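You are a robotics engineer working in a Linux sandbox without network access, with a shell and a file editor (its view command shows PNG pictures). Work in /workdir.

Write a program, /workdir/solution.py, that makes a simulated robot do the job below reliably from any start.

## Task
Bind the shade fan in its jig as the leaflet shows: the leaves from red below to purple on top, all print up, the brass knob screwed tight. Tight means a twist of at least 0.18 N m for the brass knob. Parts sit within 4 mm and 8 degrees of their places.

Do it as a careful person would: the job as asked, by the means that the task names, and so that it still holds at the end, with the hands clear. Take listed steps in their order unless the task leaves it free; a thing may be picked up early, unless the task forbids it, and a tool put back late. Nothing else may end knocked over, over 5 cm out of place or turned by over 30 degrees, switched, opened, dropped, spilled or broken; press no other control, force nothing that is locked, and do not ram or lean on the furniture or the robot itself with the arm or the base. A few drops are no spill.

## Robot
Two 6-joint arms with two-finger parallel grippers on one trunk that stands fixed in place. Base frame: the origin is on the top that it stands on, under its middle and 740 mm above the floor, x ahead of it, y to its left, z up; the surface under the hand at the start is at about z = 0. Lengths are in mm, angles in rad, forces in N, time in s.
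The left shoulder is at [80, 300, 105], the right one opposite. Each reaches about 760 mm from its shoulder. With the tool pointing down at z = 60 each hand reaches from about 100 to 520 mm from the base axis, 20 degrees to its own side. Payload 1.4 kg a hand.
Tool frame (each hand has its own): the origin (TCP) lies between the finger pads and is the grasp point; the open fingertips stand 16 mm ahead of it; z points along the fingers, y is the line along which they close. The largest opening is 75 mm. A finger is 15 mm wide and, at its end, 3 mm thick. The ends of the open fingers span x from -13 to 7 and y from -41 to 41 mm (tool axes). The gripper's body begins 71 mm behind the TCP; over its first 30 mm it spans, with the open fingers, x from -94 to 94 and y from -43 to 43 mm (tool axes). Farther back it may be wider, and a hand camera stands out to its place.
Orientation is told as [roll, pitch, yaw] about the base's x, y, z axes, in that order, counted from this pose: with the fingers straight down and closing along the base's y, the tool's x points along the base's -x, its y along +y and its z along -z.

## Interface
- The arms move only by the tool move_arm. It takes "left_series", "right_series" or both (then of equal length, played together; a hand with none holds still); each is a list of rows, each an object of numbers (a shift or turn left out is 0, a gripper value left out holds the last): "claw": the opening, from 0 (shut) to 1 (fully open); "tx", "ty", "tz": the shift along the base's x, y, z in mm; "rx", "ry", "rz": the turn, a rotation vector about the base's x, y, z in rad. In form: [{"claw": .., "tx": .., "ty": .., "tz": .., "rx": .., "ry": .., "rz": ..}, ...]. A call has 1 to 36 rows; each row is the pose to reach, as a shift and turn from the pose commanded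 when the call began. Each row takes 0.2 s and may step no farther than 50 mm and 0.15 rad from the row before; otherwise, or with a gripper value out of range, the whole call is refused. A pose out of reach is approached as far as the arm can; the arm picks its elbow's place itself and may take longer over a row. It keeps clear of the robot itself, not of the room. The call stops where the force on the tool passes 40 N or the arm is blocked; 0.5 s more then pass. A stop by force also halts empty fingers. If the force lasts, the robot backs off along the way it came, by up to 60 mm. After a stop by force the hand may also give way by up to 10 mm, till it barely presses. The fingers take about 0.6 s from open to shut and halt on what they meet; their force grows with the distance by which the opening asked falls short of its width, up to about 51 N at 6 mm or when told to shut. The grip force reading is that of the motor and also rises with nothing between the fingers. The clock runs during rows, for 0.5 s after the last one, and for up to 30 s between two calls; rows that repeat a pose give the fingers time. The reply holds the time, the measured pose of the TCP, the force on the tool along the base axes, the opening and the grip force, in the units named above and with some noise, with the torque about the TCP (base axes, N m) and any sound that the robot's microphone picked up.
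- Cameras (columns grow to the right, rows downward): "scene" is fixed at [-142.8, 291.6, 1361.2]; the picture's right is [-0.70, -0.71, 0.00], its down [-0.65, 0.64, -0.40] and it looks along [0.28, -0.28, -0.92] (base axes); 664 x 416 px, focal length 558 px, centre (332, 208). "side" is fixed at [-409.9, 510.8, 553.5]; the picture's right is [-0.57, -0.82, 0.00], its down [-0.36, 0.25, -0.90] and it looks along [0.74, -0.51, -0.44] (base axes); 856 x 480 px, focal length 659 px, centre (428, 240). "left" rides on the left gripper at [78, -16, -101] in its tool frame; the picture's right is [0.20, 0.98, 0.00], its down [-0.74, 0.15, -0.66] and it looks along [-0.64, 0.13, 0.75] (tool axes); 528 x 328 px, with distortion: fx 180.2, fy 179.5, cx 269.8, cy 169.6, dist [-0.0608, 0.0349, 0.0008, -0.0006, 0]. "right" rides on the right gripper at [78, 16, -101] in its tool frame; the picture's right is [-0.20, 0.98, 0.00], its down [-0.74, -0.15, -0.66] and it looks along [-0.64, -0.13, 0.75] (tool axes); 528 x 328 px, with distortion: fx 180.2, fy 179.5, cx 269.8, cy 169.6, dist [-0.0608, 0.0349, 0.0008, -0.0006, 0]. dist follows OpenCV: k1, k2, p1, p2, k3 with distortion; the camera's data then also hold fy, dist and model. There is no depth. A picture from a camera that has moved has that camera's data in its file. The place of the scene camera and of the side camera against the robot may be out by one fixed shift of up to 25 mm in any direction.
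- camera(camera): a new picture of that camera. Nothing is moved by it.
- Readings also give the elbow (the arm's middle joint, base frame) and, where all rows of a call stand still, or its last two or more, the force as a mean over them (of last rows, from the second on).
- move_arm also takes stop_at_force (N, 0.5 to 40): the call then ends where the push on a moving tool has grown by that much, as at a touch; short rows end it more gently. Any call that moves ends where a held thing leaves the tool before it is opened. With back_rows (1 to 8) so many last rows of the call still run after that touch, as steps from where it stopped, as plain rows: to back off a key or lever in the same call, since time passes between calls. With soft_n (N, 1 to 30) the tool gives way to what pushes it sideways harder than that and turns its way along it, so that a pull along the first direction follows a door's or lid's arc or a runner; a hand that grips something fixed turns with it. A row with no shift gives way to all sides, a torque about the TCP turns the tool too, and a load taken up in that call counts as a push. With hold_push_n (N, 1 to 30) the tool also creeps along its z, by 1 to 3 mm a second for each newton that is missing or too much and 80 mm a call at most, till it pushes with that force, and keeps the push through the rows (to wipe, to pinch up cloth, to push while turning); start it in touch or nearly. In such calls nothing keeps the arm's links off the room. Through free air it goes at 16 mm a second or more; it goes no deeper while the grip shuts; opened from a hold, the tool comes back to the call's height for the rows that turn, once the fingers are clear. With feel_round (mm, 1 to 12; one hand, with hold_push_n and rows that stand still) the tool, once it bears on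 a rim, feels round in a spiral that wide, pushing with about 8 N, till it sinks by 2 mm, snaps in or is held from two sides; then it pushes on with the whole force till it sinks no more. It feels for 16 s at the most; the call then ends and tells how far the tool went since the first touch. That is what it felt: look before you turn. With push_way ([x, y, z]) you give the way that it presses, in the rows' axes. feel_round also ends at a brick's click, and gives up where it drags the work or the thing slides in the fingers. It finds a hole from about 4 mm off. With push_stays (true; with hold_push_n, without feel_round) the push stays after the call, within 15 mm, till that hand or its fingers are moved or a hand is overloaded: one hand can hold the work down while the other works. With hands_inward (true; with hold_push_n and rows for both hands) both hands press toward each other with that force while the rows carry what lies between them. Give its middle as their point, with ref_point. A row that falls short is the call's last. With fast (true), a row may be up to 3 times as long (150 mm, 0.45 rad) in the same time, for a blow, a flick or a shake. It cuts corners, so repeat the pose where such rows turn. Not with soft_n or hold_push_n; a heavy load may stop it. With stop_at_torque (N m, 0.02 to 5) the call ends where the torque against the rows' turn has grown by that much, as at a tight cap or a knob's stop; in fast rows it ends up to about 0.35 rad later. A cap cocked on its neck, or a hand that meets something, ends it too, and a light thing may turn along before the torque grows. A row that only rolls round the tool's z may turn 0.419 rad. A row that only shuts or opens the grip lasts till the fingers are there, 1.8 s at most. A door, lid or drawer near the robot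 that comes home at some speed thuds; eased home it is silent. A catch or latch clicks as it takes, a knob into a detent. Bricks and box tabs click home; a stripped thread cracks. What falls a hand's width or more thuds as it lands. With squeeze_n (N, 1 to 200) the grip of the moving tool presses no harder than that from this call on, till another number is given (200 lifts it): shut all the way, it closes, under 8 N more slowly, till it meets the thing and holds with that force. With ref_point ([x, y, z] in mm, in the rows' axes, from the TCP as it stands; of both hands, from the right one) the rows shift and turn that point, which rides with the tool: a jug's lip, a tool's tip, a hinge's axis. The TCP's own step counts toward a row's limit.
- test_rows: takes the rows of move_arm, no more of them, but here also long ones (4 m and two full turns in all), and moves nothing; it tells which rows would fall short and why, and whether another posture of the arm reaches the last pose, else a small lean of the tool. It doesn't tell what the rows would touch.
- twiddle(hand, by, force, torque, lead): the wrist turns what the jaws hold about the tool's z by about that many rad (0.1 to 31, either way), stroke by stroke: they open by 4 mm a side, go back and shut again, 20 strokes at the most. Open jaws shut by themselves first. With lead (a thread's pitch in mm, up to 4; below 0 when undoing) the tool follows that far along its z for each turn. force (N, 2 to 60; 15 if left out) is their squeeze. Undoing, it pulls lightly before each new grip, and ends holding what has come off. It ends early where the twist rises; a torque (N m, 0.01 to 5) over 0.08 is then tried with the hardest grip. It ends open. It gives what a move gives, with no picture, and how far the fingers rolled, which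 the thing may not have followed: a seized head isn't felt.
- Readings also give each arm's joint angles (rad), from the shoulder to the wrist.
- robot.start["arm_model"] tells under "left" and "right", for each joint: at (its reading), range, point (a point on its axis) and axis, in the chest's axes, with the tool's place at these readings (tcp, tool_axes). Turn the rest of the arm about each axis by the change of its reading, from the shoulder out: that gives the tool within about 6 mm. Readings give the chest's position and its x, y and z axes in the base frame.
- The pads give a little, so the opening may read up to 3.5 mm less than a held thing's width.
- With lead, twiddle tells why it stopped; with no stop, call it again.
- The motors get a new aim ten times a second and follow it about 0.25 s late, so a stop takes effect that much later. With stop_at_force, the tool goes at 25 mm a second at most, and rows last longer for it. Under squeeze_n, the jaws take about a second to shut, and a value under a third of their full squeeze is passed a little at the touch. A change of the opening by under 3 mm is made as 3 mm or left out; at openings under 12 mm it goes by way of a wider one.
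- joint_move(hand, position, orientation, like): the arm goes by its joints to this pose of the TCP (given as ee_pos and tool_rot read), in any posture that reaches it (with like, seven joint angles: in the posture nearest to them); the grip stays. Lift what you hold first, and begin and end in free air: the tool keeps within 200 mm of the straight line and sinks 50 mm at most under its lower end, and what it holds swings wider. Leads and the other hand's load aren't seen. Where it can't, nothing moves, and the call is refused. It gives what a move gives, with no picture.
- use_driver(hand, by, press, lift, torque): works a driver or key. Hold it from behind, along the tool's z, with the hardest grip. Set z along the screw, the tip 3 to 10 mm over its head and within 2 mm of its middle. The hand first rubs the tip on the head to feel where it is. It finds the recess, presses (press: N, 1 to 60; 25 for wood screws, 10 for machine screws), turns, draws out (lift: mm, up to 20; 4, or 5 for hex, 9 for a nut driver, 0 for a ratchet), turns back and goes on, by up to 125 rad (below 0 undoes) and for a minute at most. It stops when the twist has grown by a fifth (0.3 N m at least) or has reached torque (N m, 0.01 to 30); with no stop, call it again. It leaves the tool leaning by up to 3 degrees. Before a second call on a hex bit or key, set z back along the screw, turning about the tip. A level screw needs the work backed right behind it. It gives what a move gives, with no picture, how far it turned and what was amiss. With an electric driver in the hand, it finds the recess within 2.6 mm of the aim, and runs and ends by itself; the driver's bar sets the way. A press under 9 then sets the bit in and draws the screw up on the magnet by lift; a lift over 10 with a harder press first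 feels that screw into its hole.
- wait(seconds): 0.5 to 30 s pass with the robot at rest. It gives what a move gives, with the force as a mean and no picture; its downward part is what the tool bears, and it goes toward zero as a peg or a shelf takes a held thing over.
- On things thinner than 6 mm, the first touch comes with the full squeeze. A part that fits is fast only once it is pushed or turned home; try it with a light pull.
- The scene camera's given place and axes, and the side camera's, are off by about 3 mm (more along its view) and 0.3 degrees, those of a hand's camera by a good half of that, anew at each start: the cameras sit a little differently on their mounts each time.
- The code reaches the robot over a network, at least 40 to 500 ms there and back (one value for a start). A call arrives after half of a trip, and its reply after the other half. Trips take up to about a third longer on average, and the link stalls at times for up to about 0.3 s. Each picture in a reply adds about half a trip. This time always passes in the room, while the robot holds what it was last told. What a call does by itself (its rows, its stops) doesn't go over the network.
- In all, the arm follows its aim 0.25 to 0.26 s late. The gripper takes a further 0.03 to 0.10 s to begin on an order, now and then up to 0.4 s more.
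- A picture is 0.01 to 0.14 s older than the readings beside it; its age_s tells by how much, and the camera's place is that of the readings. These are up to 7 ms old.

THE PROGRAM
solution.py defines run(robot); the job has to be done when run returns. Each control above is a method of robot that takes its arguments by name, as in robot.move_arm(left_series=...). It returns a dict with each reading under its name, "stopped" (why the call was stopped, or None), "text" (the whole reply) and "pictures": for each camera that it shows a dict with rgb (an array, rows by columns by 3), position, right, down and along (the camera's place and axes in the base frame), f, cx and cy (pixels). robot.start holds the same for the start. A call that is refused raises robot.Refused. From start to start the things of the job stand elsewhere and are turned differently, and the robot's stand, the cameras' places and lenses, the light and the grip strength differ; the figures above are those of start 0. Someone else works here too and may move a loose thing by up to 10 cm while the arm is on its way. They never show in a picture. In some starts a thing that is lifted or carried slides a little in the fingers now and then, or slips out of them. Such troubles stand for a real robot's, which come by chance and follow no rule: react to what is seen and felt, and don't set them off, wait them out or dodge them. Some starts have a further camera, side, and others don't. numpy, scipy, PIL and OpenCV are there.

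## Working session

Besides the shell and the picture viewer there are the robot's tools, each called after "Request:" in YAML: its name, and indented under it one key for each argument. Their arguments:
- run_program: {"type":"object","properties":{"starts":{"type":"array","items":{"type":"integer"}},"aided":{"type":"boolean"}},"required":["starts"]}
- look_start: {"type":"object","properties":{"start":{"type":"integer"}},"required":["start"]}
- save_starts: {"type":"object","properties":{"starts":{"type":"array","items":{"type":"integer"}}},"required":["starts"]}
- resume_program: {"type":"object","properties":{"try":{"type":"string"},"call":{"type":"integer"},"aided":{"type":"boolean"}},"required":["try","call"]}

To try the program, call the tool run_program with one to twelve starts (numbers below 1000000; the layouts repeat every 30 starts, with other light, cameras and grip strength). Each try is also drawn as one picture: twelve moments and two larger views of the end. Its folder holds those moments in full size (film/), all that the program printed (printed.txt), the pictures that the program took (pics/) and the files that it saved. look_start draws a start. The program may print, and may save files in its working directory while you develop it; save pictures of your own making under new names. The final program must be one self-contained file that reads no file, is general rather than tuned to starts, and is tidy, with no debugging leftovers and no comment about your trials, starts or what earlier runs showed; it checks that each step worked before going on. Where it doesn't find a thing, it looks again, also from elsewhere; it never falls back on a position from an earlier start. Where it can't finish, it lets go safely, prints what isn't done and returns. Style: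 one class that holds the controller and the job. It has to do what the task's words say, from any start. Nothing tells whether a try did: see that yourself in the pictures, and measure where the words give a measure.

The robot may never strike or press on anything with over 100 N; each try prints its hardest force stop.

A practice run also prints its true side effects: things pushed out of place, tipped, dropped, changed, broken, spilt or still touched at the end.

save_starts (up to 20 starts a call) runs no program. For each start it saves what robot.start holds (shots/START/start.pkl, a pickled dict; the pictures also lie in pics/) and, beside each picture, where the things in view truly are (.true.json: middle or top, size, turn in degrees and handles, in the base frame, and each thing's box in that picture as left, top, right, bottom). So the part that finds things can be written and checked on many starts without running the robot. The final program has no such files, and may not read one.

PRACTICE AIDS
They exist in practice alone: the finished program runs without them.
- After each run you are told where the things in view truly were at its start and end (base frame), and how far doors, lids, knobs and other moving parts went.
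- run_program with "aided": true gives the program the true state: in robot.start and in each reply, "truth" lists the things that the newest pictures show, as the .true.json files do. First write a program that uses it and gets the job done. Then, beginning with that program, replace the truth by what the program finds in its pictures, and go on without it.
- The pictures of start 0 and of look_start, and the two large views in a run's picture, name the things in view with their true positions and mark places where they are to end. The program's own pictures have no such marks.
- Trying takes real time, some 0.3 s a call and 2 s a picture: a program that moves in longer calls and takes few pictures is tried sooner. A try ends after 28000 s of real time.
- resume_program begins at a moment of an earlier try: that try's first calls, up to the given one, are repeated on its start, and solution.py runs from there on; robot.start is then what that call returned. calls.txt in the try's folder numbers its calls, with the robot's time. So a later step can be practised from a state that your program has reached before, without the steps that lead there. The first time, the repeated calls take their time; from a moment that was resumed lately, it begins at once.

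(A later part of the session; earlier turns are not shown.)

```bash
cd /workdir && cat src/b_vis.py src/c_find.py
```

```text
# ---------------------------------------------------------------- pictures

def make_view(picture):
    """A picture with its camera; free marks the pixels that nothing known covers."""
    u, _, vt = np.linalg.svd(np.array([picture['right'], picture['down'], picture['along']], float))
    image = np.asarray(picture['rgb'], np.float32)
    free = np.zeros(image.shape[:2], np.uint8)
    free[3:-3, 3:-3] = 1
    pixels = image[:2 * len(image) // 3:4, ::4].reshape(-1, 3)
    top = pixels.max(1)
    grey = pixels[(np.ptp(pixels, axis=1) < .25 * top) & (top > 90) & (top < 250)]
    return SimpleNamespace(
        image=image, free=free, pose=pose((u @ vt).T, picture['position']),
        focal=np.array([picture['f'], picture.get('fy', picture['f'])]),
        centre=np.array([picture['cx'], picture['cy']]) - .5, lens=np.array(picture.get('dist', [0] * 5), float),
        grey=np.median(grey, 0) if len(grey) > 50 else np.full(3, 170, np.float32))


def project(view, points):
    Q = (points - view.pose[:3, 3]) @ view.pose[:3, :3]
    z = np.maximum(Q[..., 2], 1e-3)
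    x, y = Q[..., 0] / z, Q[..., 1] / z
    r = x * x + y * y
    k1, k2, p1, p2 = view.lens[:4]
    g = 1 + r * (k1 + r * k2)
    uv = np.stack([x * g + 2 * p1 * x * y + p2 * (r + 2 * x * x), y * g + p1 * (r + 2 * y * y) + 2 * p2 * x * y], -1)
    return np.clip(uv * view.focal + view.centre, -2e4, 2e4)


def sample(view, uv):
    uv = uv.astype(np.float32)
    found = cv2.remap(view.image, uv[..., 0], uv[..., 1], cv2.INTER_CUBIC, borderMode=cv2.BORDER_REPLICATE)
    return np.clip(found, 1, 255)


def sees(view, uv):
    rows, columns = view.free.shape
    return view.free[np.clip(uv[..., 1] + .5, 0, rows - 1).astype(int),
                     np.clip(uv[..., 0] + .5, 0, columns - 1).astype(int)] > 0


def cover(view, corners, margin=2):
    """Marks as covered what lies behind the convex body with these corners."""
    corners = np.asarray(corners, float)
    parts = np.linspace(0, .5, 5)[:, None, None, None]
    uv = project(view, (corners[:, None] * parts + corners * (1 - parts)).reshape(-1, 3))
    hull = cv2.convexHull(np.round(uv).astype(np.int32))
    cv2.fillConvexPoly(view.free, hull, 0)
    cv2.polylines(view.free, [hull], True, 0, 2 * margin)


def corners_of(low, high):
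    return np.array([(x, y, z) for x in (low[0], high[0]) for y in (low[1], high[1]) for z in (low[2], high[2])], float)


FINGER = np.array([(7, 0, 16), (-5, 0, 16), (7, 3, 16), (-5, 3, 16), (7, 0, -62), (5, 25, -60), (-45, 0, -27),
                   (-90, 0, -52)], float)
PALM = corners_of((-90, -75, -75), (2, 75, -58))


def cover_gripper(view, tool, opening):
    for side in (1, -1):
        cover(view, apply(tool, (FINGER + (0, opening / 2, 0)) * (1, side, 1)))
    cover(view, apply(tool, PALM))


def cover_arm(view, arm, q):
    tool, points, _ = chain(arm, q)
    joints = [np.r_[arm.base, 0], points[1], points[2], points[3], apply(tool, arm.wrist)]
    for a, b in zip(joints, joints[1:]):
        cover(view, np.r_[corners_of(a - 32, a + 32), corners_of(b - 32, b + 32)])
    cover(view, apply(tool, np.r_[corners_of((-95, -45, -130), (100, 45, -60)), corners_of((-5, -41, 0), (7, 41, 16))]))


# ---------------------------------------------------------------- shapes of the things
# A shape is an array of edge points: place (3), direction (3) and kind. An outline has the thing on its left.

STEP, OUTLINE, PRINTED = range(3)
LENGTH, WIDTH, THICK = 160, 42, 4
HOLE = np.array([-64.4, 0, 0])
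POST = 45
SEAT = 22
PINS = [(60, 25.8, 64.5), (60, -25.8, 64.5), (-49.8, 25.8, 34), (-49.8, -25.8, 34), (84.8, 0, 34), (-84.8, 0, 34)]
KNOB_RADIUS, KNOB_HEIGHT = 13.7, 13
LEAVES = ['red', 'orange', 'yellow', 'green', 'teal', 'blue', 'purple']
PLATES = ['back cover'] + LEAVES + ['front cover']
TOPS = {'knob': KNOB_HEIGHT, 'jig': 12}


def line(a, b, step=3, kind=STEP, margin=1.5):
    a, b = np.array(a, float), np.array(b, float)
    length = norm(b - a)
    parts = np.linspace(margin, length - margin, max(2, int(length / step)))[:, None] / length
    return np.c_[a + (b - a) * parts, np.tile(np.r_[unit(b - a), kind], (len(parts), 1))]


def ring(centre, radius, count, kind=STEP):
    a = np.arange(count) * 2 * np.pi / count
    return np.c_[centre + radius * np.c_[np.cos(a), np.sin(a), 0 * a], -np.sin(a), np.cos(a), 0 * a, kind + 0 * a]


def rectangle(x0, x1, y, heights, step=3, kind=STEP):
    """Edges of a rectangle, each at its own height; None leaves one out."""
    c = [(x1, -y), (x1, y), (x0, y), (x0, -y)]
    return [line(c[i] + (z,), c[(i + 1) % 4] + (z,), step, kind) for i, z in enumerate(heights) if z is not None]


def facing(x, y, eye):
    """How far the eye stands out beyond each side of a block, as a slope."""
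    return np.array([eye[0] - x, eye[1] - y, -eye[0] - x, -eye[1] - y]) / max(eye[2], 1)


def rod(x, y, radius, z0, z1, eye, step=2.5):
    way = eye[:2] - (x, y)
    if norm(way) < 3 * radius:
        return []
    angles = np.arctan2(way[1], way[0]) + np.array([1, -1]) * np.arccos(radius / norm(way))
    sides = [(x + radius * np.cos(a), y + radius * np.sin(a)) for a in angles]
    return [line(s + (z0,), s + (z1,), step, margin=.5) for s in sides]


def unhidden(edges, low, high, eye):
    """The edge points whose line to the eye passes clear of a block."""
    edges = np.concatenate(edges)
    way = eye - edges[:, :3] + 1e-6
    a, b = (np.array(low) - edges[:, :3]) / way, (np.array(high) - edges[:, :3]) / way
    return edges[np.maximum(np.minimum(a, b).max(1), 0) >= np.maximum(a, b).min(1)]


def plate_shape(name, eye):
    heights = np.where(facing(LENGTH / 2, WIDTH / 2, eye) > 0, 0, THICK)
    edges = rectangle(-LENGTH / 2, LENGTH / 2, WIDTH / 2, heights, kind=OUTLINE)
    edges += edges[::2]
    if name == 'back cover':
        edges += rod(HOLE[0], 0, 2.8, THICK + 1, POST - 2, eye, 2) + [ring(HOLE + UP * POST, 1.9, 10)]
    else:
        edges += [ring(HOLE + UP * THICK, 3.6, 20)]
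    if 'cover' not in name:
        edges += rectangle(-48.8, -26.2, 18.3, [THICK] * 4)
        edges += rectangle(-22, 77, 16.3, [None, THICK, None, THICK], 4, PRINTED)
    return np.concatenate(edges)


def jig_shape(layers, top, eye):
    """The jig with so many plates in it; top is the pose of the uppermost one, where that is known."""
    slopes = facing(107.6, 42.65, eye)
    edges = rectangle(-107.6, 107.6, 42.65, [11.8 if s < .05 or s > .2 else None for s in slopes], kind=OUTLINE)
    edges += rectangle(-107.6, 107.6, 42.65, [.5 if s > .05 else None for s in slopes])
    for x, y, height in PINS:
        edges += [ring((x, y, height), 2, 10)] + rod(x, y, 3.9, 14, height - 4, eye)
    if not layers:
        return np.concatenate(edges + rectangle(-77.4, 77.4, 12.5, [SEAT] * 4))
    edges = unhidden(edges, (-82, -23, SEAT), (82, 23, SEAT + THICK * layers + 1), eye)
    if top is None:
        return edges
    plate = seen_from(inv(top), shape_of(PLATES[layers - 1]))(eye)
    plate[plate[:, 6] == OUTLINE, 6] = STEP
    return np.r_[edges, plate]


def post_shape(layers, eye):
    return np.concatenate([ring((0, 0, 0), 2, 14)] + rod(0, 0, 2.8, THICK * layers + 1 - POST, -2, eye, 1.5))


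def knob_shape(eye):
    foot = ring((0, 0, 0), KNOB_RADIUS, 32)
    foot = foot[foot[:, :2] @ eye[:2] > KNOB_RADIUS * (KNOB_RADIUS + .25 * eye[2])]
    return np.concatenate([ring((0, 0, KNOB_HEIGHT), KNOB_RADIUS, 40), foot]
                          + rod(0, 0, KNOB_RADIUS, 1, KNOB_HEIGHT - 1, eye, 2))


def shape_of(name, layers=0, top=None):
    if name == 'jig':
        return lambda eye: jig_shape(layers, top, eye)
    return knob_shape if name == 'knob' else lambda eye: plate_shape(name, eye)


def seen_from(frame, shape):
    """The same shape, told in another frame."""
    def moved(eye):
        edges = shape(apply(frame, eye))
        return np.c_[apply(inv(frame), edges[:, :3]), edges[:, 3:6] @ frame[:3, :3], edges[:, 6]]
    return moved


def blocks_of(name, layers=0):
    """The thing as upright blocks, its main body first: middle, half length, half width and height."""
    if name == 'knob':
        return [(0, 0, KNOB_RADIUS, KNOB_RADIUS, KNOB_HEIGHT)]
    if name == 'jig':
        return ([(0, 0, 107.6, 42.5, TOPS['jig']), (0, 0, LENGTH / 2, WIDTH / 2, SEAT + THICK * layers)]
                + [(x, y, 4, 4, top) for x, y, top in PINS + [(HOLE[0], 0, SEAT + POST)]])
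    return [(0, 0, LENGTH / 2, WIDTH / 2, THICK)] + [(HOLE[0], 0, 3, 3, POST)] * (name == 'back cover')


def body_of(name):
    _, _, x, y, top = blocks_of(name)[0]
    return corners_of((-x, -y, 0), (x, y, top))


# ---------------------------------------------------------------- fitting a shape to a picture

HUES = dict(red=-1, orange=25, yellow=48, green=140, teal=180, blue=223, purple=271, jig=33, knob=43)


def tint(view, colours, name):
    """How much of a thing's own colour these colours have, in light or shade."""
    r, g, b = np.moveaxis((colours + 12) / view.grey, -1, 0)
    light = (r + g + b) / 3
    chroma = (r - (g + b) / 2 + .866j * (g - b)) / (1.5 * light)
    if name not in HUES:
        return np.log(light) * (.6 if name == 'back cover' else -.4) - 1.5 * abs(chroma)
    chroma = chroma * np.exp(-1j * np.radians(HUES[name]))
    return chroma.real - 1.5 * abs(chroma.imag)


def edge_offers(view, name, edges, T, reach):
    """For each edge point: its pixel, its normal, and the offsets and weights of what may be its edge along that."""
    points = apply(T, edges[:, :3])
    uv = project(view, points)
    along = unit(project(view, points + .1 * edges[:, 3:6] @ T[:3, :3].T) - uv)
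    normal = np.c_[-along[:, 1], along[:, 0]]
    offsets = np.arange(-reach - 2.5, reach + 2.51, .5)
    grid = uv[:, None] + normal[:, None] * offsets[:, None]
    profile = sum(sample(view, grid + along[:, None] * k) for k in (-1, 0, 1)) / 3

    def at(values, pixels):
        return values[:, 4 + int(2 * pixels):len(offsets) - 4 + int(2 * pixels)]

    light, own = profile.mean(2), tint(view, profile, name)
    step = norm(at(profile, .5) - at(profile, -.5), axis=2)
    strength = np.minimum(step, .6 * norm(at(profile, 2) - at(profile, -2), axis=2))
    printed = edges[:, 6] == PRINTED
    step[printed] = (at(light, 1.5) + at(light, -1.5) - 2 * at(light, 0))[printed]
    strength[printed] = 2.5 * np.maximum(np.minimum(at(light, 1.5), at(light, -1.5)) - at(light, 0), 0)[printed]
    weight = strength ** 2 / (strength ** 2 + (5 + .04 * at(light, 0)) ** 2)
    outline = edges[:, 6] == OUTLINE
    weight[outline] *= np.clip(.3 + 10 * (at(own, -1.5) - at(own, 1.5)), .1, 1)[outline]
    before, here, after = step[:, :-2], step[:, 1:-1], step[:, 2:]
    weight = weight[:, 1:-1] * ((here > before) & (here >= after) & sees(view, grid[:, 5:-5]))
    exact = offsets[5:-5] + .25 * (before - after) / np.minimum(before - 2 * here + after, -1e-6)
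    best = np.argsort(-weight, axis=1)[:, :2 + reach // 2]
    return uv, normal, np.take_along_axis(exact, best, 1).clip(-99, 99), np.take_along_axis(weight, best, 1)


def likeliest(J, offsets, weights, sure, back, reach):
    """Searches all small changes of pose for the one that brings most edge points onto an edge."""
    chance = np.random.default_rng(0)
    places = np.arange(-reach - 1, reach + 1.01, .5)
    changes = chance.normal(size=(1500, 6)) / np.sqrt(np.diag(sure)) - back
    changes[:300] = .3 * chance.normal(size=(300, 6)) / np.sqrt(np.diag(sure))
    for blur in np.geomspace(max(1, reach / 5), .7, 6):
        worth = (weights[..., None] * np.exp(-.5 * ((places - offsets[..., None]) / blur) ** 2)).max(1)
        cells = np.clip(2 * (changes @ J.T - places[0]) + .5, 0, len(places) - 1).astype(int)
        value = worth[np.arange(len(J)), cells].sum(1) - ((changes + back) ** 2 @ np.diag(sure))
        best = changes[np.argsort(-value)[:40]]
        steps = np.linalg.cholesky(inv(3 * J.T @ J / len(J) / blur ** 2 + 4 * sure))
        changes = np.r_[best, np.repeat(best, 12, 0) + chance.normal(size=(480, 6)) @ steps.T]
    return best[0]


def fit(view, name, shape, guess, spread, reaches=(12, 5, 2, 2)):
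    """The pose at which a shape's edges lie on the picture's. spread: how far off the guess may be, in its axes."""
    T, axes, sure = guess, guess[:3, :3], np.diag(1 / np.array(spread, float) ** 2)
    for reach in reaches:
        edges = shape(apply(inv(T), view.pose[:3, 3]))
        edges = edges[sees(view, project(view, apply(T, edges[:, :3])))]
        if len(edges) < 12:
            return SimpleNamespace(pose=guess, score=-np.inf, share=0)
        uv, normal, offsets, weights = edge_offers(view, name, edges, T, reach)
        points, rows = apply(T, edges[:, :3]), np.arange(len(edges))
        slope = np.stack([((project(view, points + .1 * e) - uv) * normal).sum(1) * 10 for e in np.eye(3)], 1)
        J = np.c_[np.cross(points - T[:3, 3], slope) @ axes, slope @ axes]
        back = np.r_[rotation_vector(inv(guess) @ T), apply(inv(guess), T[:3, 3])]
        change = likeliest(J, offsets, weights, sure, back, reach) if reach > 2 else np.zeros(6)
        for scale in (1.2, .9, .7, .7):
            misses = offsets - (J @ change)[:, None]
            trusts = weights / (1 + (misses / scale) ** 2) ** 2
            best = trusts.argmax(1)
            trust = 1.5 * trusts[rows, best]
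            H = J.T @ (J * trust[:, None]) + sure
            change = np.linalg.solve(H, J.T @ (trust * offsets[rows, best]) - sure @ back)
        T = pose(turn(axes @ change[:3]) @ T[:3, :3], T[:3, 3] + axes @ change[3:])
    hits = weights[rows, best] * np.exp(-.5 * (misses[rows, best] / .7) ** 2)
    tall = hits[edges[:, 2] > 13.5]
    return SimpleNamespace(pose=T, score=(2 * hits - 1).sum(), share=hits.mean(), count=hits.sum(),
                           tall=(tall.sum() + 2) / (len(tall) + 2), uv=uv, hits=hits,
                           edges=edges, miss=misses[rows, best], J=J)



# ---------------------------------------------------------------- searching a picture

CELL = 4
FAINTEST = {'orange': .2, 'yellow': .13, 'jig': .04, 'back cover': 0, 'front cover': -.2, 'knob': .05}


def plan_view(view, low, high, z):
    """The picture as a map of the level plane at this height: its colours, and which cells are seen."""
    x, y = np.meshgrid(np.arange(low[0], high[0], CELL), np.arange(low[1], high[1], CELL), indexing='ij')
    points = np.stack([x, y, z + 0 * x], -1)
    uv = project(view, points)
    ahead = unit(points - view.pose[:3, 3]) @ view.pose[:3, 2] > .4
    return sample(view, uv), sees(view, uv) & ahead


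def patch(x0, x1, y0, y1, across=2):
    along = round((x1 - x0) / 14) + 1
    return np.array([(x, y) for x in np.linspace(x0, x1, along) for y in np.linspace(y0, y1, across)])


def zones_of(name):
    """Where a thing shows its own colour, where that has ended, and where it bears white marks."""
    if name == 'knob':
        circle = ring(np.zeros(3), 1, 16)[:, :2]
        return np.split(8 * circle, 2), np.split(23 * circle, 8), []
    x, y = (107, 42) if name == 'jig' else (LENGTH / 2, WIDTH / 2)
    around = [patch(10 - x, x - 10, side, side, 1) for side in (y + 8, -y - 8)]
    around += [patch(end, end, 10 - y, y - 10, 3) for end in (x + 8, -x - 8)]
    if name == 'front cover':
        return ([patch(-52, -34, -12, 12, 3), patch(-74, -74, -12, 12), patch(72, 72, -12, 12, 3)], around,
                [patch(start, start + 16, -8, 8, 4) for start in (-16, 10, 36)])
    if name in ('jig', 'back cover'):
        return [patch(x * a, x * b, 9 - y, y - 9) for a, b in ((-.9, -.4), (-.25, .25), (.4, .9))], around, []
    return ([patch(-72, -57, -13, 13), patch(-16, 20, -12, 12), patch(36, 72, -12, 12)], around,
            2 * [patch(-42, -33, -12, 12, 3)])


def candidates(view, name, low, high, z, count=4):
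    """The level poses on this plane at which the picture looks most like the thing, each with a score up to 1."""
    pad = 32
    colours, seen = plan_view(view, np.array(low) - CELL * pad, np.array(high) + CELL * pad, z)
    own, white = tint(view, colours, name), tint(view, colours, 'back cover')
    light = np.log(((colours + 12) / view.grey).mean(2))
    if name == 'knob':
        own = own.clip(0) + .6 * light.clip(0)
    grain = np.sqrt(cv2.blur((light - cv2.blur(light, (3, 3))) ** 2, (2, 2)).clip(0))
    layers = np.float32([own, white, light, grain, np.ones_like(own)] * seen[None])
    rows, columns = np.array(own.shape) - 2 * pad
    inside, around, marks = zones_of(name)
    best, best_yaw = np.zeros((2, rows, columns), np.float32)
    for yaw in np.radians(np.arange(0, 1 if name == 'knob' else 360 if marks else 180, 5)):
        def means(zone):
            cells = np.round(zone @ turn(UP * yaw)[:2, :2].T / CELL).astype(int) + pad
            total = sum(layers[:, i:i + rows, j:j + columns] for i, j in cells)
            share = np.where(total[4] > .4 * len(cells), total[4], np.nan)
            return SimpleNamespace(**dict(zip(('own', 'white', 'light', 'grain'), total[:4] / share)))

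        parts, borders, prints = ([means(zone) for zone in zones] for zones in (inside, around, marks))
        body = np.fmax(parts[0].own, parts[-1].own)
        cues = [(part.own - FAINTEST.get(name, .08)) / .15 for part in parts]
        cues += [(body - border.own) / .17 for border in borders]
        if name == 'front cover':
            cues += [np.minimum((mark.grain - parts[0].grain) / .1, (mark.white + .2) / .15) for mark in prints]
            cues += [np.minimum((mark.light - parts[0].light) / .3, (mark.light + .3) / .3) for mark in prints]
        else:
            cues += [np.minimum(mark.white - parts[0].white, mark.white + .25) / .2 for mark in prints]
        if name == 'knob':
            cues += 2 * [1.3 - np.ptp([border.white for border in borders], axis=0) / .2]
        cues = np.nan_to_num(cues, nan=.25)
        score = np.exp(2 * np.log(cues.clip(.03, 1) + .02 * cues.clip(0, 3)).mean(0))
        best_yaw[score > best] = yaw
        best = np.maximum(best, score)
    found = []
    for _ in range(count):
        i, j = np.unravel_index(best.argmax(), best.shape)
        place = level(low[0] + CELL * i, low[1] + CELL * j, z - TOPS.get(name, THICK), best_yaw[i, j])
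        found.append((best[i, j], place))
        cv2.circle(best, (int(j), int(i)), 10, 0, -1)
    return found


def has_colour(view, name, T):
    """Whether the thing at this pose shows its own colour."""
    zone = np.concatenate(zones_of(name)[0])
    uv = project(view, apply(T, np.c_[zone, np.full(len(zone), TOPS.get(name, THICK))]))
    uv = uv[sees(view, uv)]
    if len(uv) < 3:
        return False
    colours = sample(view, uv[None])[0]
    own = tint(view, colours, name)
    if name in LEAVES and max(LEAVES, key=lambda leaf: np.percentile(tint(view, colours, leaf), 70)) != name:
        return False
    if name == 'knob':
        own = np.maximum(own, tint(view, colours, 'back cover'))
    return np.percentile(own, 70) > (-.15 if 'cover' in name else .06)


def is_good(view, name, found):
    return (found.share > .55 and found.tall > .42 and found.count > (15 if name == 'knob' else 40)
            and has_colour(view, name, found.pose))


def hints(view, name, layers, low, high, z=14, count=4):
    """Candidates for a thing; a jig that holds plates is sought by the uppermost one."""
    if name != 'jig' or not layers:
        return candidates(view, name, low, high, z, count)
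    found = candidates(view, PLATES[layers - 1], low, high, SEAT + THICK * layers, count)
    return [(score, level(*T[:2, 3], 0, yaw_of(T))) for score, T in found]


def recognise(view, name, guess, layers=0, top=None, reach=130):
    """Searches the picture round a guess for a thing, however it lies; gives its pose or None."""
    def starts():
        yield guess
        for z in (14, 42, 68)[:1 if name == 'jig' else 3]:
            for score, T in hints(view, name, layers, guess[:2, 3] - reach, guess[:2, 3] + reach, z, 2):
                if score > .12:
                    yield T

    shape, best, highest = shape_of(name, layers, top), None, 18 if name == 'jig' else 80
    ends = [level(0, 0, 0, yaw) for yaw in ((0, np.pi) if name in ('jig', 'back cover') else (0,))]
    changes = [shift(x) for x in (0, 22, -22)]
    if name in PLATES:
        changes += [pose(turn(lean)) for lean in np.array([(5, 0, 0), (-5, 0, 0), (10, 0, 0), (-10, 0, 0), (0, 4, 0), (0, -4, 0)]) / 20]
    for T in starts():
        for change in changes:
            for end in ends:
                found = fit(view, name, shape, T @ change @ end, (.08, .07, .08, 9, 9, 8), (16, 6, 2, 2))
                found = fit(view, name, shape, found.pose, (.08, .05, .04, 4, 4, 4), (6, 2, 2))
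                if is_good(view, name, found) and -18 < found.pose[2, 3] < highest and (not best or found.score > best.score):
                    best = found
            if best and best.share > .76:
                return best.pose
        if best and best.share > .65:
            break
    return best and best.pose


def occupied(view, low, high):
    """A map of where something other than the bare table shows, and of where the picture shows anything."""
    colours, seen = plan_view(view, low, high, 0)
    colours = (colours + 12) / view.grey
    light = np.log(colours.mean(2))
    hue = cv2.blur(colours / colours.mean(2, keepdims=True), (2, 2))
    busy = (np.ptp(hue, axis=2) > .14) | (abs(light - cv2.medianBlur(np.float32(light), 5)) > .12)
    busy |= np.hypot(*np.gradient(light)) > .07
    _, labels, measures, _ = cv2.connectedComponentsWithStats(np.uint8(busy & seen))
    busy &= seen & (measures[labels, cv2.CC_STAT_AREA] > 20)
    disc = cv2.getStructuringElement(cv2.MORPH_ELLIPSE, (11, 11))
    return cv2.morphologyEx(np.uint8(busy), cv2.MORPH_CLOSE, disc) > 0, seen
```

```bash
cd /workdir && sed -n 1,480p src/d_job.py
```

```text
# ---------------------------------------------------------------- ways to hold the things

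TIPS = np.array([(7, 0, 16), (-5, 0, 16)], float)


def hand_points(opening):
    """Points on the outside of the hand; all but the fingertips carry a margin."""
    back = [(-14, 9), (-24, -2), (-34, -13), (-45, -22), (-58, -30), (-72, -38), (-97, -44)]
    finger = [(x, y, 16) for x in (7, 1, -5) for y in (0, 4)] + [(x, y, z) for x, z in back for y in (0, 9)]
    finger += [(9, 8, 0), (9, 14, -20), (9, 20, -40), (-20, 16, -30), (-40, 20, -50)]
    body = [(x, y, z) for x, z in ((-97, -60), (-97, -100), (0, -62), (45, -62), (100, -80), (105, -130)) for y in (0, 43)]
    half = np.r_[np.array(finger, float) + (0, opening / 2, 0), body]
    return np.r_[half, half * (1, -1, 1)]


def grip_at(point, yaw, tilt, depth):
    R = turn(UP * np.radians(yaw)) @ turn([0, -np.radians(tilt), 0]) @ DOWN
    return pose(R, np.array(point) - depth * R[:, 2])


def grips_of(name):
    """The ways to hold a thing, each with its cost: poses of the tool in the thing's frame."""
    if name == 'knob':
        return [(2 * tilt, grip_at((0, 0, 6), yaw, tilt, 10)) for yaw in range(0, 360, 15) for tilt in (0, 10, 20)]
    if name == 'back cover':
        return [(abs(tilt) + .3 * abs(yaw - 180), grip_at(HOLE + UP * 29, yaw, tilt, 8))
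                for yaw in range(0, 360, 15) for tilt in range(-10, 41, 10)]
    return [(abs(tilt) + cost, grip_at((x, 0, 2), yaw, tilt, 9))
            for x, yaw, cost in ((-20, 0, 0), (2, 180, 12), (20, 0, 30), (-25, 180, 30), (30, 180, 30))
            for tilt in range(-10, 36, 5)]


def suits_jig(name, grip):
    """Whether fingers that hold the thing like this stay clear of the jig's pins."""
    x = apply(grip, TIPS.mean(0))[0]
    return name in ('knob', 'back cover') or (-34 < x < -5 if grip[0, 0] < 0 else -16 < x < 22)


def width_of(name):
    return {'knob': 2 * KNOB_RADIUS, 'back cover': 6}.get(name, WIDTH)


# ---------------------------------------------------------------- the job

HANDS = ('left', 'right')
STICTION = np.array([6, 11, -10, 7, 7, 8]) * 1e-3
CRUISE = 135
AREA = np.array([(-20, -720), (520, 720)])
MAP = np.array([(-80, -800), (760, 800)])
NEAR = (.025, .025, .03, 5, 5, 3), (10, 4, 2, 2)
STEADY = (.004, .004, .008, 1.5, 1.5, .7), (5, 2, 2)
STRIDE = .135
SPOTS = np.stack(np.mgrid[-10:10.1:.25, -10:10.1:.25], -1)


def alike(T, U, limit):
    return norm((T - U)[:3] * (60, 60, 60, 1)) < limit


def belief_round(spot, spread):
    """A map of SPOTS that tells how likely each is, for something that should be at this spot."""
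    return (1 + (norm(SPOTS - spot, axis=2) / spread) ** 2 / 6) ** -4


class FanBinder:
    def __init__(self, robot):
        self.robot, self.now = robot, robot.start
        chest = np.array(robot.start['chest position'])
        self.arms = {hand: make_arm(robot.start['arm_model'][hand], chest) for hand in HANDS}
        self.aims = {hand: self.joints(hand) for hand in HANDS}
        self.mounts = {hand: inv(self.tool(hand)) @ make_view(robot.start['pictures'][hand]).pose for hand in HANDS}
        self.hand = HANDS[0]
        self.parked = set()
        self.places = {}
        self.scene_shift = np.eye(4)
        self.bare = self.clutter = None
        self.layers, self.top = 0, None
        self.post = HOLE + UP * (SEAT + POST)
        self.load = self.held = None
        self.tried, self.barred, self.margin = [], [], 0
        self.stroke, self.bias = [], 0

    # ------------------------------------------------------------ moving

    @property
    def arm(self):
        return self.arms[self.hand]

    def joints(self, hand):
        return np.array(self.now[hand + '_joint angles'])[JOINTS]

    def tool(self, hand):
        R = Rotation.from_euler('xyz', self.now[hand + '_tool_rot']).as_matrix()
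        return pose(R @ DOWN, self.now[hand + '_ee_pos'])

    def opening(self):
        return self.now[self.hand + '_grip_width']

    def series(self, route, opening=None):
        start, turned, rows = forward(self.arm, self.aims[self.hand]), np.zeros(3), []
        for q in route:
            T = forward(self.arm, q)
            least = rotation_vector(T @ inv(start))
            turned = min((least + 2 * np.pi * k * unit(least) for k in (0, -1, 1)), key=lambda v: norm(v - turned))
            values = np.r_[T[:3, 3] - start[:3, 3], turned]
            rows.append(dict(zip(('tx', 'ty', 'tz', 'rx', 'ry', 'rz'), values.tolist())))
            if opening is not None:
                rows[-1]['claw'] = opening / 75
        return {self.hand + '_series': rows}

    def play(self, route, opening=None, **options):
        """Takes the working hand through these joint angles, one row for each."""
        self.parked.discard(self.hand)
        for first in range(0, len(route), 36):
            part = route[first:first + 36]
            self.now = self.robot.move_arm(**self.series(part, opening), **options)
            self.aims[self.hand] = part[-1].copy()
            if self.now['stopped'] or 'out of reach' in self.now['text']:
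                self.aims[self.hand] = self.joints(self.hand)
                raise RuntimeError('the arm stopped: %s' % (self.now['stopped'] or 'out of reach'))

    def move(self, marks, pace=25, settle=False, **options):
        """Moves through these joint angles; to settle, it ends with a dying shake that frees the sticking joints."""
        route, before = [], self.aims[self.hand]
        for q in marks:
            for count in range(1, 200):
                part = [before + (q - before) * i / count for i in range(count + 1)]
                poses = [forward(self.arm, p) for p in part]
                if all(norm(A[:3, 3] - B[:3, 3]) < pace and norm(rotation_vector(A @ inv(B))) < .14
                       for A, B in zip(poses, poses[1:])):
                    break
            route, before = route + part[1:], q
        if settle:
            route += [before + STICTION * size for size in (2.6, -2.4, 2.1, -1.9, 1.7, -1.4, 1.2, -1, 0)]
        self.play(route, **options)
        if settle:
            off = self.joints(self.hand) - self.aims[self.hand]
            self.aims[self.hand] += off - .6 * np.clip(off, -.006, .006)

    def go(self, *poses, **options):
        self.move([lean_to_reach(self.arm, T) for T in poses], **options)

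    def grip(self, opening, **options):
        self.play([self.aims[self.hand]] * 2, opening, **options)

    def dipped(self, q, depth, point=(0, 0, 0)):
        """The joint angles at which a point that rides with the tool has sunk this far by the shoulder alone."""
        T, points, axes = chain(self.arm, q)
        return q + np.eye(6)[1] * depth / -np.cross(axes[1], apply(T, point) - points[1])[2]

    def poise(self, T, height, point=(0, 0, 0), **options):
        """Settles where a dip by this height leads to the pose."""
        self.move([self.dipped(lean_to_reach(self.arm, T), -height, point)], pace=12, settle=True, **options)

    def dip(self, depth, point=(0, 0, 0)):
        """Sinks by the shoulder alone, so that the other joints stay where they have settled."""
        q = self.aims[self.hand].copy()
        q[1] = self.joints(self.hand)[1] + STICTION[1]
        self.move([self.dipped(q, depth, point)], pace=3)

    def aloft(self, T):
        """Joint angles above this pose at which the hand and its load pass over the work and round the trunk."""
        load = apply(inv(self.held), body_of(self.load)) if self.load else TIPS
        T = shift(z=max(0, CRUISE - T[2, 3])) @ T
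        for _ in range(8):
            q = lean_to_reach(self.arm, T)
            points = apply(forward(self.arm, q), load)
            low, near = 86 - points[:, 2].min(), 65 - norm(points[:, :2], axis=1).min()
            if max(low, near) < 1:
                break
            T = shift(*unit(T[:2, 3]) * max(near, 0), max(low, 0)) @ T
        return q

    def way(self, start, end):
        """Joint angles from above one pose to above another, as straight as the arm's own base allows."""
        ends = [self.aloft(start), self.aloft(end)]
        a, b = (forward(self.arm, q)[:3, 3] - np.r_[self.arm.base, 0] for q in ends)
        angles = np.arctan2([a[1], b[1]], [a[0], b[0]])
        least = min(norm(a[:2]), norm(b[:2]), 240)
        count = int(max(norm(b - a) / 42, abs(ends[1] - ends[0]).sum() / .25)) + 1
        marks = []
        for part in np.arange(1, count) / count:
            point, angle = a + part * (b - a), angles[0] + part * (angles[1] - angles[0])
            point[:2] = self.arm.base + max(norm(point[:2]), least) * np.array([np.cos(angle), np.sin(angle)])
            marks.append(self.aloft(pose(forward(self.arm, ends[0] + part * (ends[1] - ends[0]))[:3, :3], point)))
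        return [ends[0]] + marks + [ends[1]]

    def rise(self):
        T = forward(self.arm, self.aims[self.hand])
        marks = [lean_to_reach(self.arm, shift(z=z) @ T) for z in (12, 28, 50) if T[2, 3] + z < CRUISE - 10]
        self.move(marks + [self.aloft(T)])

    def travel(self, T, **options):
        if forward(self.arm, self.aims[self.hand])[2, 3] < CRUISE - 30:
            self.rise()
        self.move(self.way(forward(self.arm, self.aims[self.hand]), T), pace=46, **options)

    def is_barred(self, hand, T):
        return any(other == hand and alike(T, U, 3 + self.margin) for other, U in self.barred)

    def passes(self, T, margin=0):
        """Asks the robot whether the hand can get to this pose, and that far round it, without meeting the robot."""
        marks = self.way(forward(self.arm, self.aims[self.hand]), T)
        round_it = [shift(*margin * way) @ T for way in np.array([(0, 0), (1, 0), (0, 1), (-1, 0), (0, -1)])]
        route = marks[:-1:len(marks) // 30 + 1] + marks[-1:] + [lean_to_reach(self.arm, U) for U in round_it]
        if self.robot.test_rows(**self.series(route)).get(self.hand + ' hand would fall short'):
            self.barred.append((self.hand, T))
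            return False
        return True

    def park(self):
        """Swings the working hand out to its own side, clear of the work and of the scene camera's view."""
        side = 1 if self.hand == 'left' else -1
        if self.hand not in self.parked:
            self.travel(level(*(self.arm.base + (-30, side * 260)), CRUISE, side * 1.7) @ pose(DOWN))
            self.parked.add(self.hand)

    def use(self, hand):
        self.hand = HANDS[1 - HANDS.index(hand)]
        self.park()
        self.hand = hand

    # ------------------------------------------------------------ looking

    def look(self):
        view = make_view(self.robot.camera(camera=self.hand)['pictures'][self.hand])
        view.tool = view.pose @ inv(self.mounts[self.hand])
        cover_gripper(view, view.tool, self.opening())
        return view

    def overview(self, picture=None):
        view = make_view(picture or self.robot.camera(camera='scene')['pictures']['scene'])
        view.pose = self.scene_shift @ view.pose
        cover(view, corners_of((-42, -42, 0), (42, 42, 95)))
        for hand in HANDS:
            cover_arm(view, self.arms[hand], self.joints(hand))
        return view

    def shape(self, name):
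        return shape_of(name, self.layers, self.top)

    def spot(self, view, name):
        """Where the scene camera may show a thing; the less striking ones are sought apart from the known ones."""
        view = SimpleNamespace(**{**vars(view), 'free': view.free.copy()})
        for other, T in self.places.items():
            if other != name and name not in LEAVES:
                cover(view, apply(T, body_of(other)), 1)
        return hints(view, name, self.layers, *AREA)

    def explore(self):
        """Maps the table with the scene camera, with the arms in two places, and sets that camera right by the jig."""
        views = [self.overview(self.robot.start['pictures']['scene'])]
        for self.hand in HANDS:
            self.park()
        views.append(self.overview())
        for name in LEAVES + ['jig', 'front cover', 'back cover', 'knob']:
            score, T = max((self.spot(view, name)[0] for view in views), key=lambda found: found[0])
            if score > .4:
                self.places[name] = T
        rough = self.places.get('jig')
        self.locate('jig')
        if rough is not None and norm(self.places['jig'][:2, 3] - rough[:2, 3]) < 40:
            self.scene_shift = shift(*(self.places['jig'] - rough)[:2, 3])
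            self.places = {name: T if name == 'jig' else self.scene_shift @ T for name, T in self.places.items()}
        for view in views:
            view.pose = self.scene_shift @ view.pose
        busy, seen = np.swapaxes([occupied(view, *MAP) for view in views], 0, 1)
        busy, seen = busy.any(0) & (busy | ~seen).all(0), seen.any(0)
        self.bare, strange = seen & ~busy, np.uint8(busy)
        for name, T in self.places.items():
            outline = apply(T, body_of(name) + 14 * np.sign(body_of(name)))[:, :2]
            cv2.fillConvexPoly(strange, cv2.convexHull(np.int32((outline - MAP[0]) / CELL)[:, ::-1].copy()), 0)
        self.clutter = 1.4 * CELL * (cv2.distanceTransform(strange, cv2.DIST_L2, 3) - 1).clip(0)

    def hover(self, point):
        """Brings a hand's camera over this point, if any can get there."""
        options = []
        for hand, arm in self.arms.items():
            out = point[:2] - arm.base
            radius = min(max(norm(out), 175), 135 + .6 * norm(out))
            for roll in np.arange(-3, 4) * .6 if norm(out) < 620 else []:
                T = level(*(arm.base + radius * unit(out)), CRUISE, np.arctan2(out[1], out[0]) + roll) @ pose(DOWN)
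                T = T @ shift(x=10)
                options.append((radius / 10 + 4 * abs(roll) + self.crowding(T, 75) / 4 + 5 * (hand != self.hand), hand, T))
        for _, hand, T in sorted(options, key=lambda option: option[0]):
            self.use(hand)
            if self.passes(T):
                self.travel(T, opening=75)
                return True
        return False

    def guesses(self, name):
        """Places to look for a thing: where it was, where the scene camera hints at it, then everywhere."""
        if name in self.places:
            yield self.places[name]
        self.park()
        view = self.overview()
        yield from (T for score, T in self.spot(view, name) if score > .2)
        middle = self.places.get(name, self.places.get('jig', shift(250)))[:2, 3]
        spots = [(x, y) for x in (110, 260, 410) for y in range(-630, 631, 180) if abs(abs(y) - 300) > 100 or x > 150]

        def remoteness(spot):
            return norm(spot - middle) + 400 * plan_view(view, np.subtract(spot, 80), np.add(spot, 80), 0)[1].mean()

        yield from (shift(*spot) for spot in sorted(spots, key=remoteness))

    def locate(self, name):
        """Finds a thing with a hand's camera, looking from right above it."""
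        for guess in self.guesses(name):
            for attempt in range(3):
                if not self.hover(guess[:3, 3]):
                    break
                T = recognise(self.look(), name, guess, self.layers, self.top)
                if T is None:
                    break
                if norm((T - guess)[:2, 3]) < 30 * (1 + attempt):
                    self.places[name] = T
                    return
                guess = T
        raise LookupError('the %s is nowhere to be seen' % name)

    def refind(self, view, name, doubt=None):
        """Brings the place of a thing up to date from this picture; doubt: how far off it may be, if that is known."""
        was = self.places[name]
        if doubt:
            found = fit(view, name, self.shape(name), was, *doubt)
            T = found.pose if found.share > .5 else None
        else:
            T = recognise(view, name, was, self.layers, self.top, 60)
        if T is not None:
            self.places[name] = T
        if T is None or norm((T - was)[:3, 3]) > 70 or norm(rotation_vector(T @ inv(was))) > .3:
            raise RuntimeError('the %s is not where it was' % name)
        return T

    def find_top(self, view):
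        """Finds how the uppermost plate lies in the jig, which then helps to find the jig."""
        self.top, name = None, PLATES[self.layers - 1]
        jig = self.refind(view, 'jig', NEAR)
        found = fit(view, name, shape_of(name), jig @ shift(z=SEAT + THICK * (self.layers - 1)),
                    (1e-4, 1e-4, .02, 2, 2, .01), (5, 2, 2))
        if found.share > .55:
            self.top = inv(jig) @ found.pose
        return self.refind(view, 'jig', NEAR)

    def find_load(self, view):
        """Finds how the hand holds its load now, and marks what the load hides."""
        if abs(self.opening() - width_of(self.load) + 1) > 2.6:
            raise RuntimeError('the %s is not in the fingers' % self.load)
        shape, best = seen_from(self.held, shape_of(self.load)), None
        spread = (.03, .05, .05, 2, 2.5, 2.5) if self.load == 'back cover' else (.03, .05, .025, 4, 2.5, 3)
        pivot = shift(z=9)
        for pitch, slide in [(0, 0)] + [(p, s) for p in (0, .15, -.15, .3, -.3, .5, -.5) for s in (0, 12, -12)][1:]:
            guess = view.tool @ pivot @ pose(turn([0, pitch, 0]), (slide, 0, 0)) @ inv(pivot)
            found = fit(view, self.load, shape, guess, spread, (14, 5, 2, 2))
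            if best is None or found.score > best.score:
                best = found
            if best.share > .68:
                break
        if best.share < .45:
            raise RuntimeError('the %s lies askew in the fingers' % self.load)
        T = best.pose @ inv(self.held)
        self.held = inv(T) @ view.tool
        cover(view, apply(T, body_of(self.load)))
        return T

    def watch(self):
        """The load's pose in the jig's frame."""
        view = self.look()
        T = self.find_load(view)
        return inv(self.refind(view, 'jig', STEADY)) @ T

    # ------------------------------------------------------------ planning

    def crowding(self, T, opening):
        """The cost of a pose of the hand near the trunk or an arm's base."""
        points = apply(T, hand_points(opening))
        gaps = [norm(points[:, :2] - centre, axis=1).min() for centre in [(0, 0)] + [arm.base for arm in self.arms.values()]]
        return 2 * max(0, 90 - min(gaps))

    def strain(self, hand, T, opening=50):
        room = slack(self.arms[hand], inverse(self.arms[hand], T))
        return 3 / room + self.crowding(T, opening) if room > .07 else np.inf

    def heights(self, points, but):
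        """How high things stand under these points; what is unknown is taken to rise steeply from its outline."""
        cells = np.clip(np.round((points[:, :2] - MAP[0]) / CELL), 0, np.array(self.clutter.shape) - 1).astype(int)
        tops = self.clutter[cells[:, 0], cells[:, 1]]
        for name, T in self.places.items():
            x, y, _ = apply(inv(level(*T[:3, 3], yaw_of(T))), points).T
            for x0, y0, length, width, top in blocks_of(name, self.layers) if name != but else []:
                tops = np.maximum(tops, (T[2, 3] + top) * ((abs(x - x0) < length + 3) & (abs(y - y0) < width + 3)))
        return tops

    def hindrance(self, name, hand, T):
        """The cost of taking or leaving a thing with the tool at this pose."""
        cost = self.strain(hand, T)
        if cost < np.inf:
            points = apply(T, hand_points(width_of(name) + 18))
            cost += 4 * np.maximum(self.heights(points, name) - points[:, 2].clip(0), 0).max()
        return cost

    def on_post(self, z, yaw):
        return level(self.post[0], self.post[1], z, yaw)

    def turned(self, yaw):
        return self.places['jig'] @ self.on_post(SEAT + POST - 3, yaw)

    def sweep(self, hand, grip):
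        """The yaws in the jig, in clockwise order, through which this hand can turn the knob in one stroke."""
        yaws, best, run = -np.arange(0, 4 * np.pi, STRIDE), [], []
        for yaw in yaws:
            T = self.turned(yaw) @ grip
            run = run + [yaw] if self.strain(hand, T) < 130 and not self.is_barred(hand, T) else []
            best = max(best, run, key=len)
        return best[max(0, len(best) - 21) // 2:][:21]

    def goal(self, name, hand, grip):
        """Where a thing is in the jig's frame as it meets the tip of the post, or None if it can't get there."""
        if name == 'knob':
            yaws = self.sweep(hand, grip)
            return self.on_post(self.post[2], yaws[0]) if len(yaws) > 4 else None
        if name == 'back cover':
            return shift(z=self.post[2])
        return self.on_post(self.post[2], np.arctan2(-self.post[1], PINS[0][0] - self.post[0])) @ pose(t=-HOLE)

    def placing(self, name, hand, grip):
        """The cost of bringing a thing, held like this, into the jig."""
        if name == 'knob':
            count = len(self.sweep(hand, grip))
            return 3 * (21 - count) if count > 4 else np.inf
        if not suits_jig(name, grip):
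            return np.inf
        return max(self.strain(hand, self.places['jig'] @ shift(z=z) @ grip) for z in (SEAT + THICK * self.layers, 73))

    def plan(self, name):
        """Chooses a hand and a grip, and tells whether they serve all the way into the jig."""
        options, costs = [], {}
        for hand in HANDS:
            for cost, grip in grips_of(name):
                T = self.places[name] @ grip
                cost += self.hindrance(name, hand, T) + 5 * (hand != self.hand)
                cost += sum(25 for other, U in self.tried if other == hand and alike(T, U, 20))
                if cost < np.inf:
                    key = hand, round(grip[2, 0], 2) if name == 'knob' else len(options)
                    if key not in costs:
                        costs[key] = self.placing(name, hand, grip)
                    options += [(cost + costs[key], hand, grip, True), (cost + 200, hand, grip, False)]
        for cost, hand, grip, direct in sorted(options, key=lambda option: option[0]):
            goal = self.goal(name, hand, grip) if direct and cost < np.inf else None
            poses = [self.places[name] @ grip] + ([] if goal is None else [self.places['jig'] @ goal @ grip])
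            if cost < np.inf and not any(self.is_barred(hand, T) for T in poses):
                self.use(hand)
                if all(self.passes(T, self.margin) for T in poses):
                    return grip, goal is not None
        self.barred, self.margin = [], self.margin / 3
        raise RuntimeError('the %s is out of reach' % name)

    def resting_places(self):
        """Places to put the load down, best first: where it came from, then bare spots of the table."""
        name, origin, jig = self.load, self.places[self.load], self.places['jig']
        busy, seen = occupied(self.overview(), *MAP)
        room = cv2.distanceTransform(np.uint8(self.bare & ~(busy & seen)), cv2.DIST_L2, 3) * CELL
        spine = [(x, 0, 0) for x in ((0,) if name == 'knob' else np.linspace(-62, 62, 7))]
        places = []
        for x in range(100, 440, 20):
            for y in range(-640, 641, 20):
                for yaw in np.radians(np.arange(0, 360, 15)):
                    T = level(x, y, 0, yaw)
                    cells = np.round((apply(T, spine)[:, :2] - MAP[0]) / CELL).astype(int)
                    gap = room[cells[:, 0], cells[:, 1]].min()
                    if gap > 32:
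                        places.append((norm(T[:2, 3] - jig[:2, 3]) / 20 + 3 * max(0, 52 - gap), T))
        if origin[2, 2] > .997 and origin[2, 3] < 21 and norm((origin - jig)[:2, 3]) > 90:
            places.append((-20, origin))
        onward = [(cost + self.placing(name, hand, grip), hand, grip) for hand in HANDS
                  for cost, grip in grips_of(name) if abs(grip[2, 0]) < (.1 if name in ('knob', 'back cover') else .3)]
        onward = [option for option in onward if option[0] < np.inf]
```

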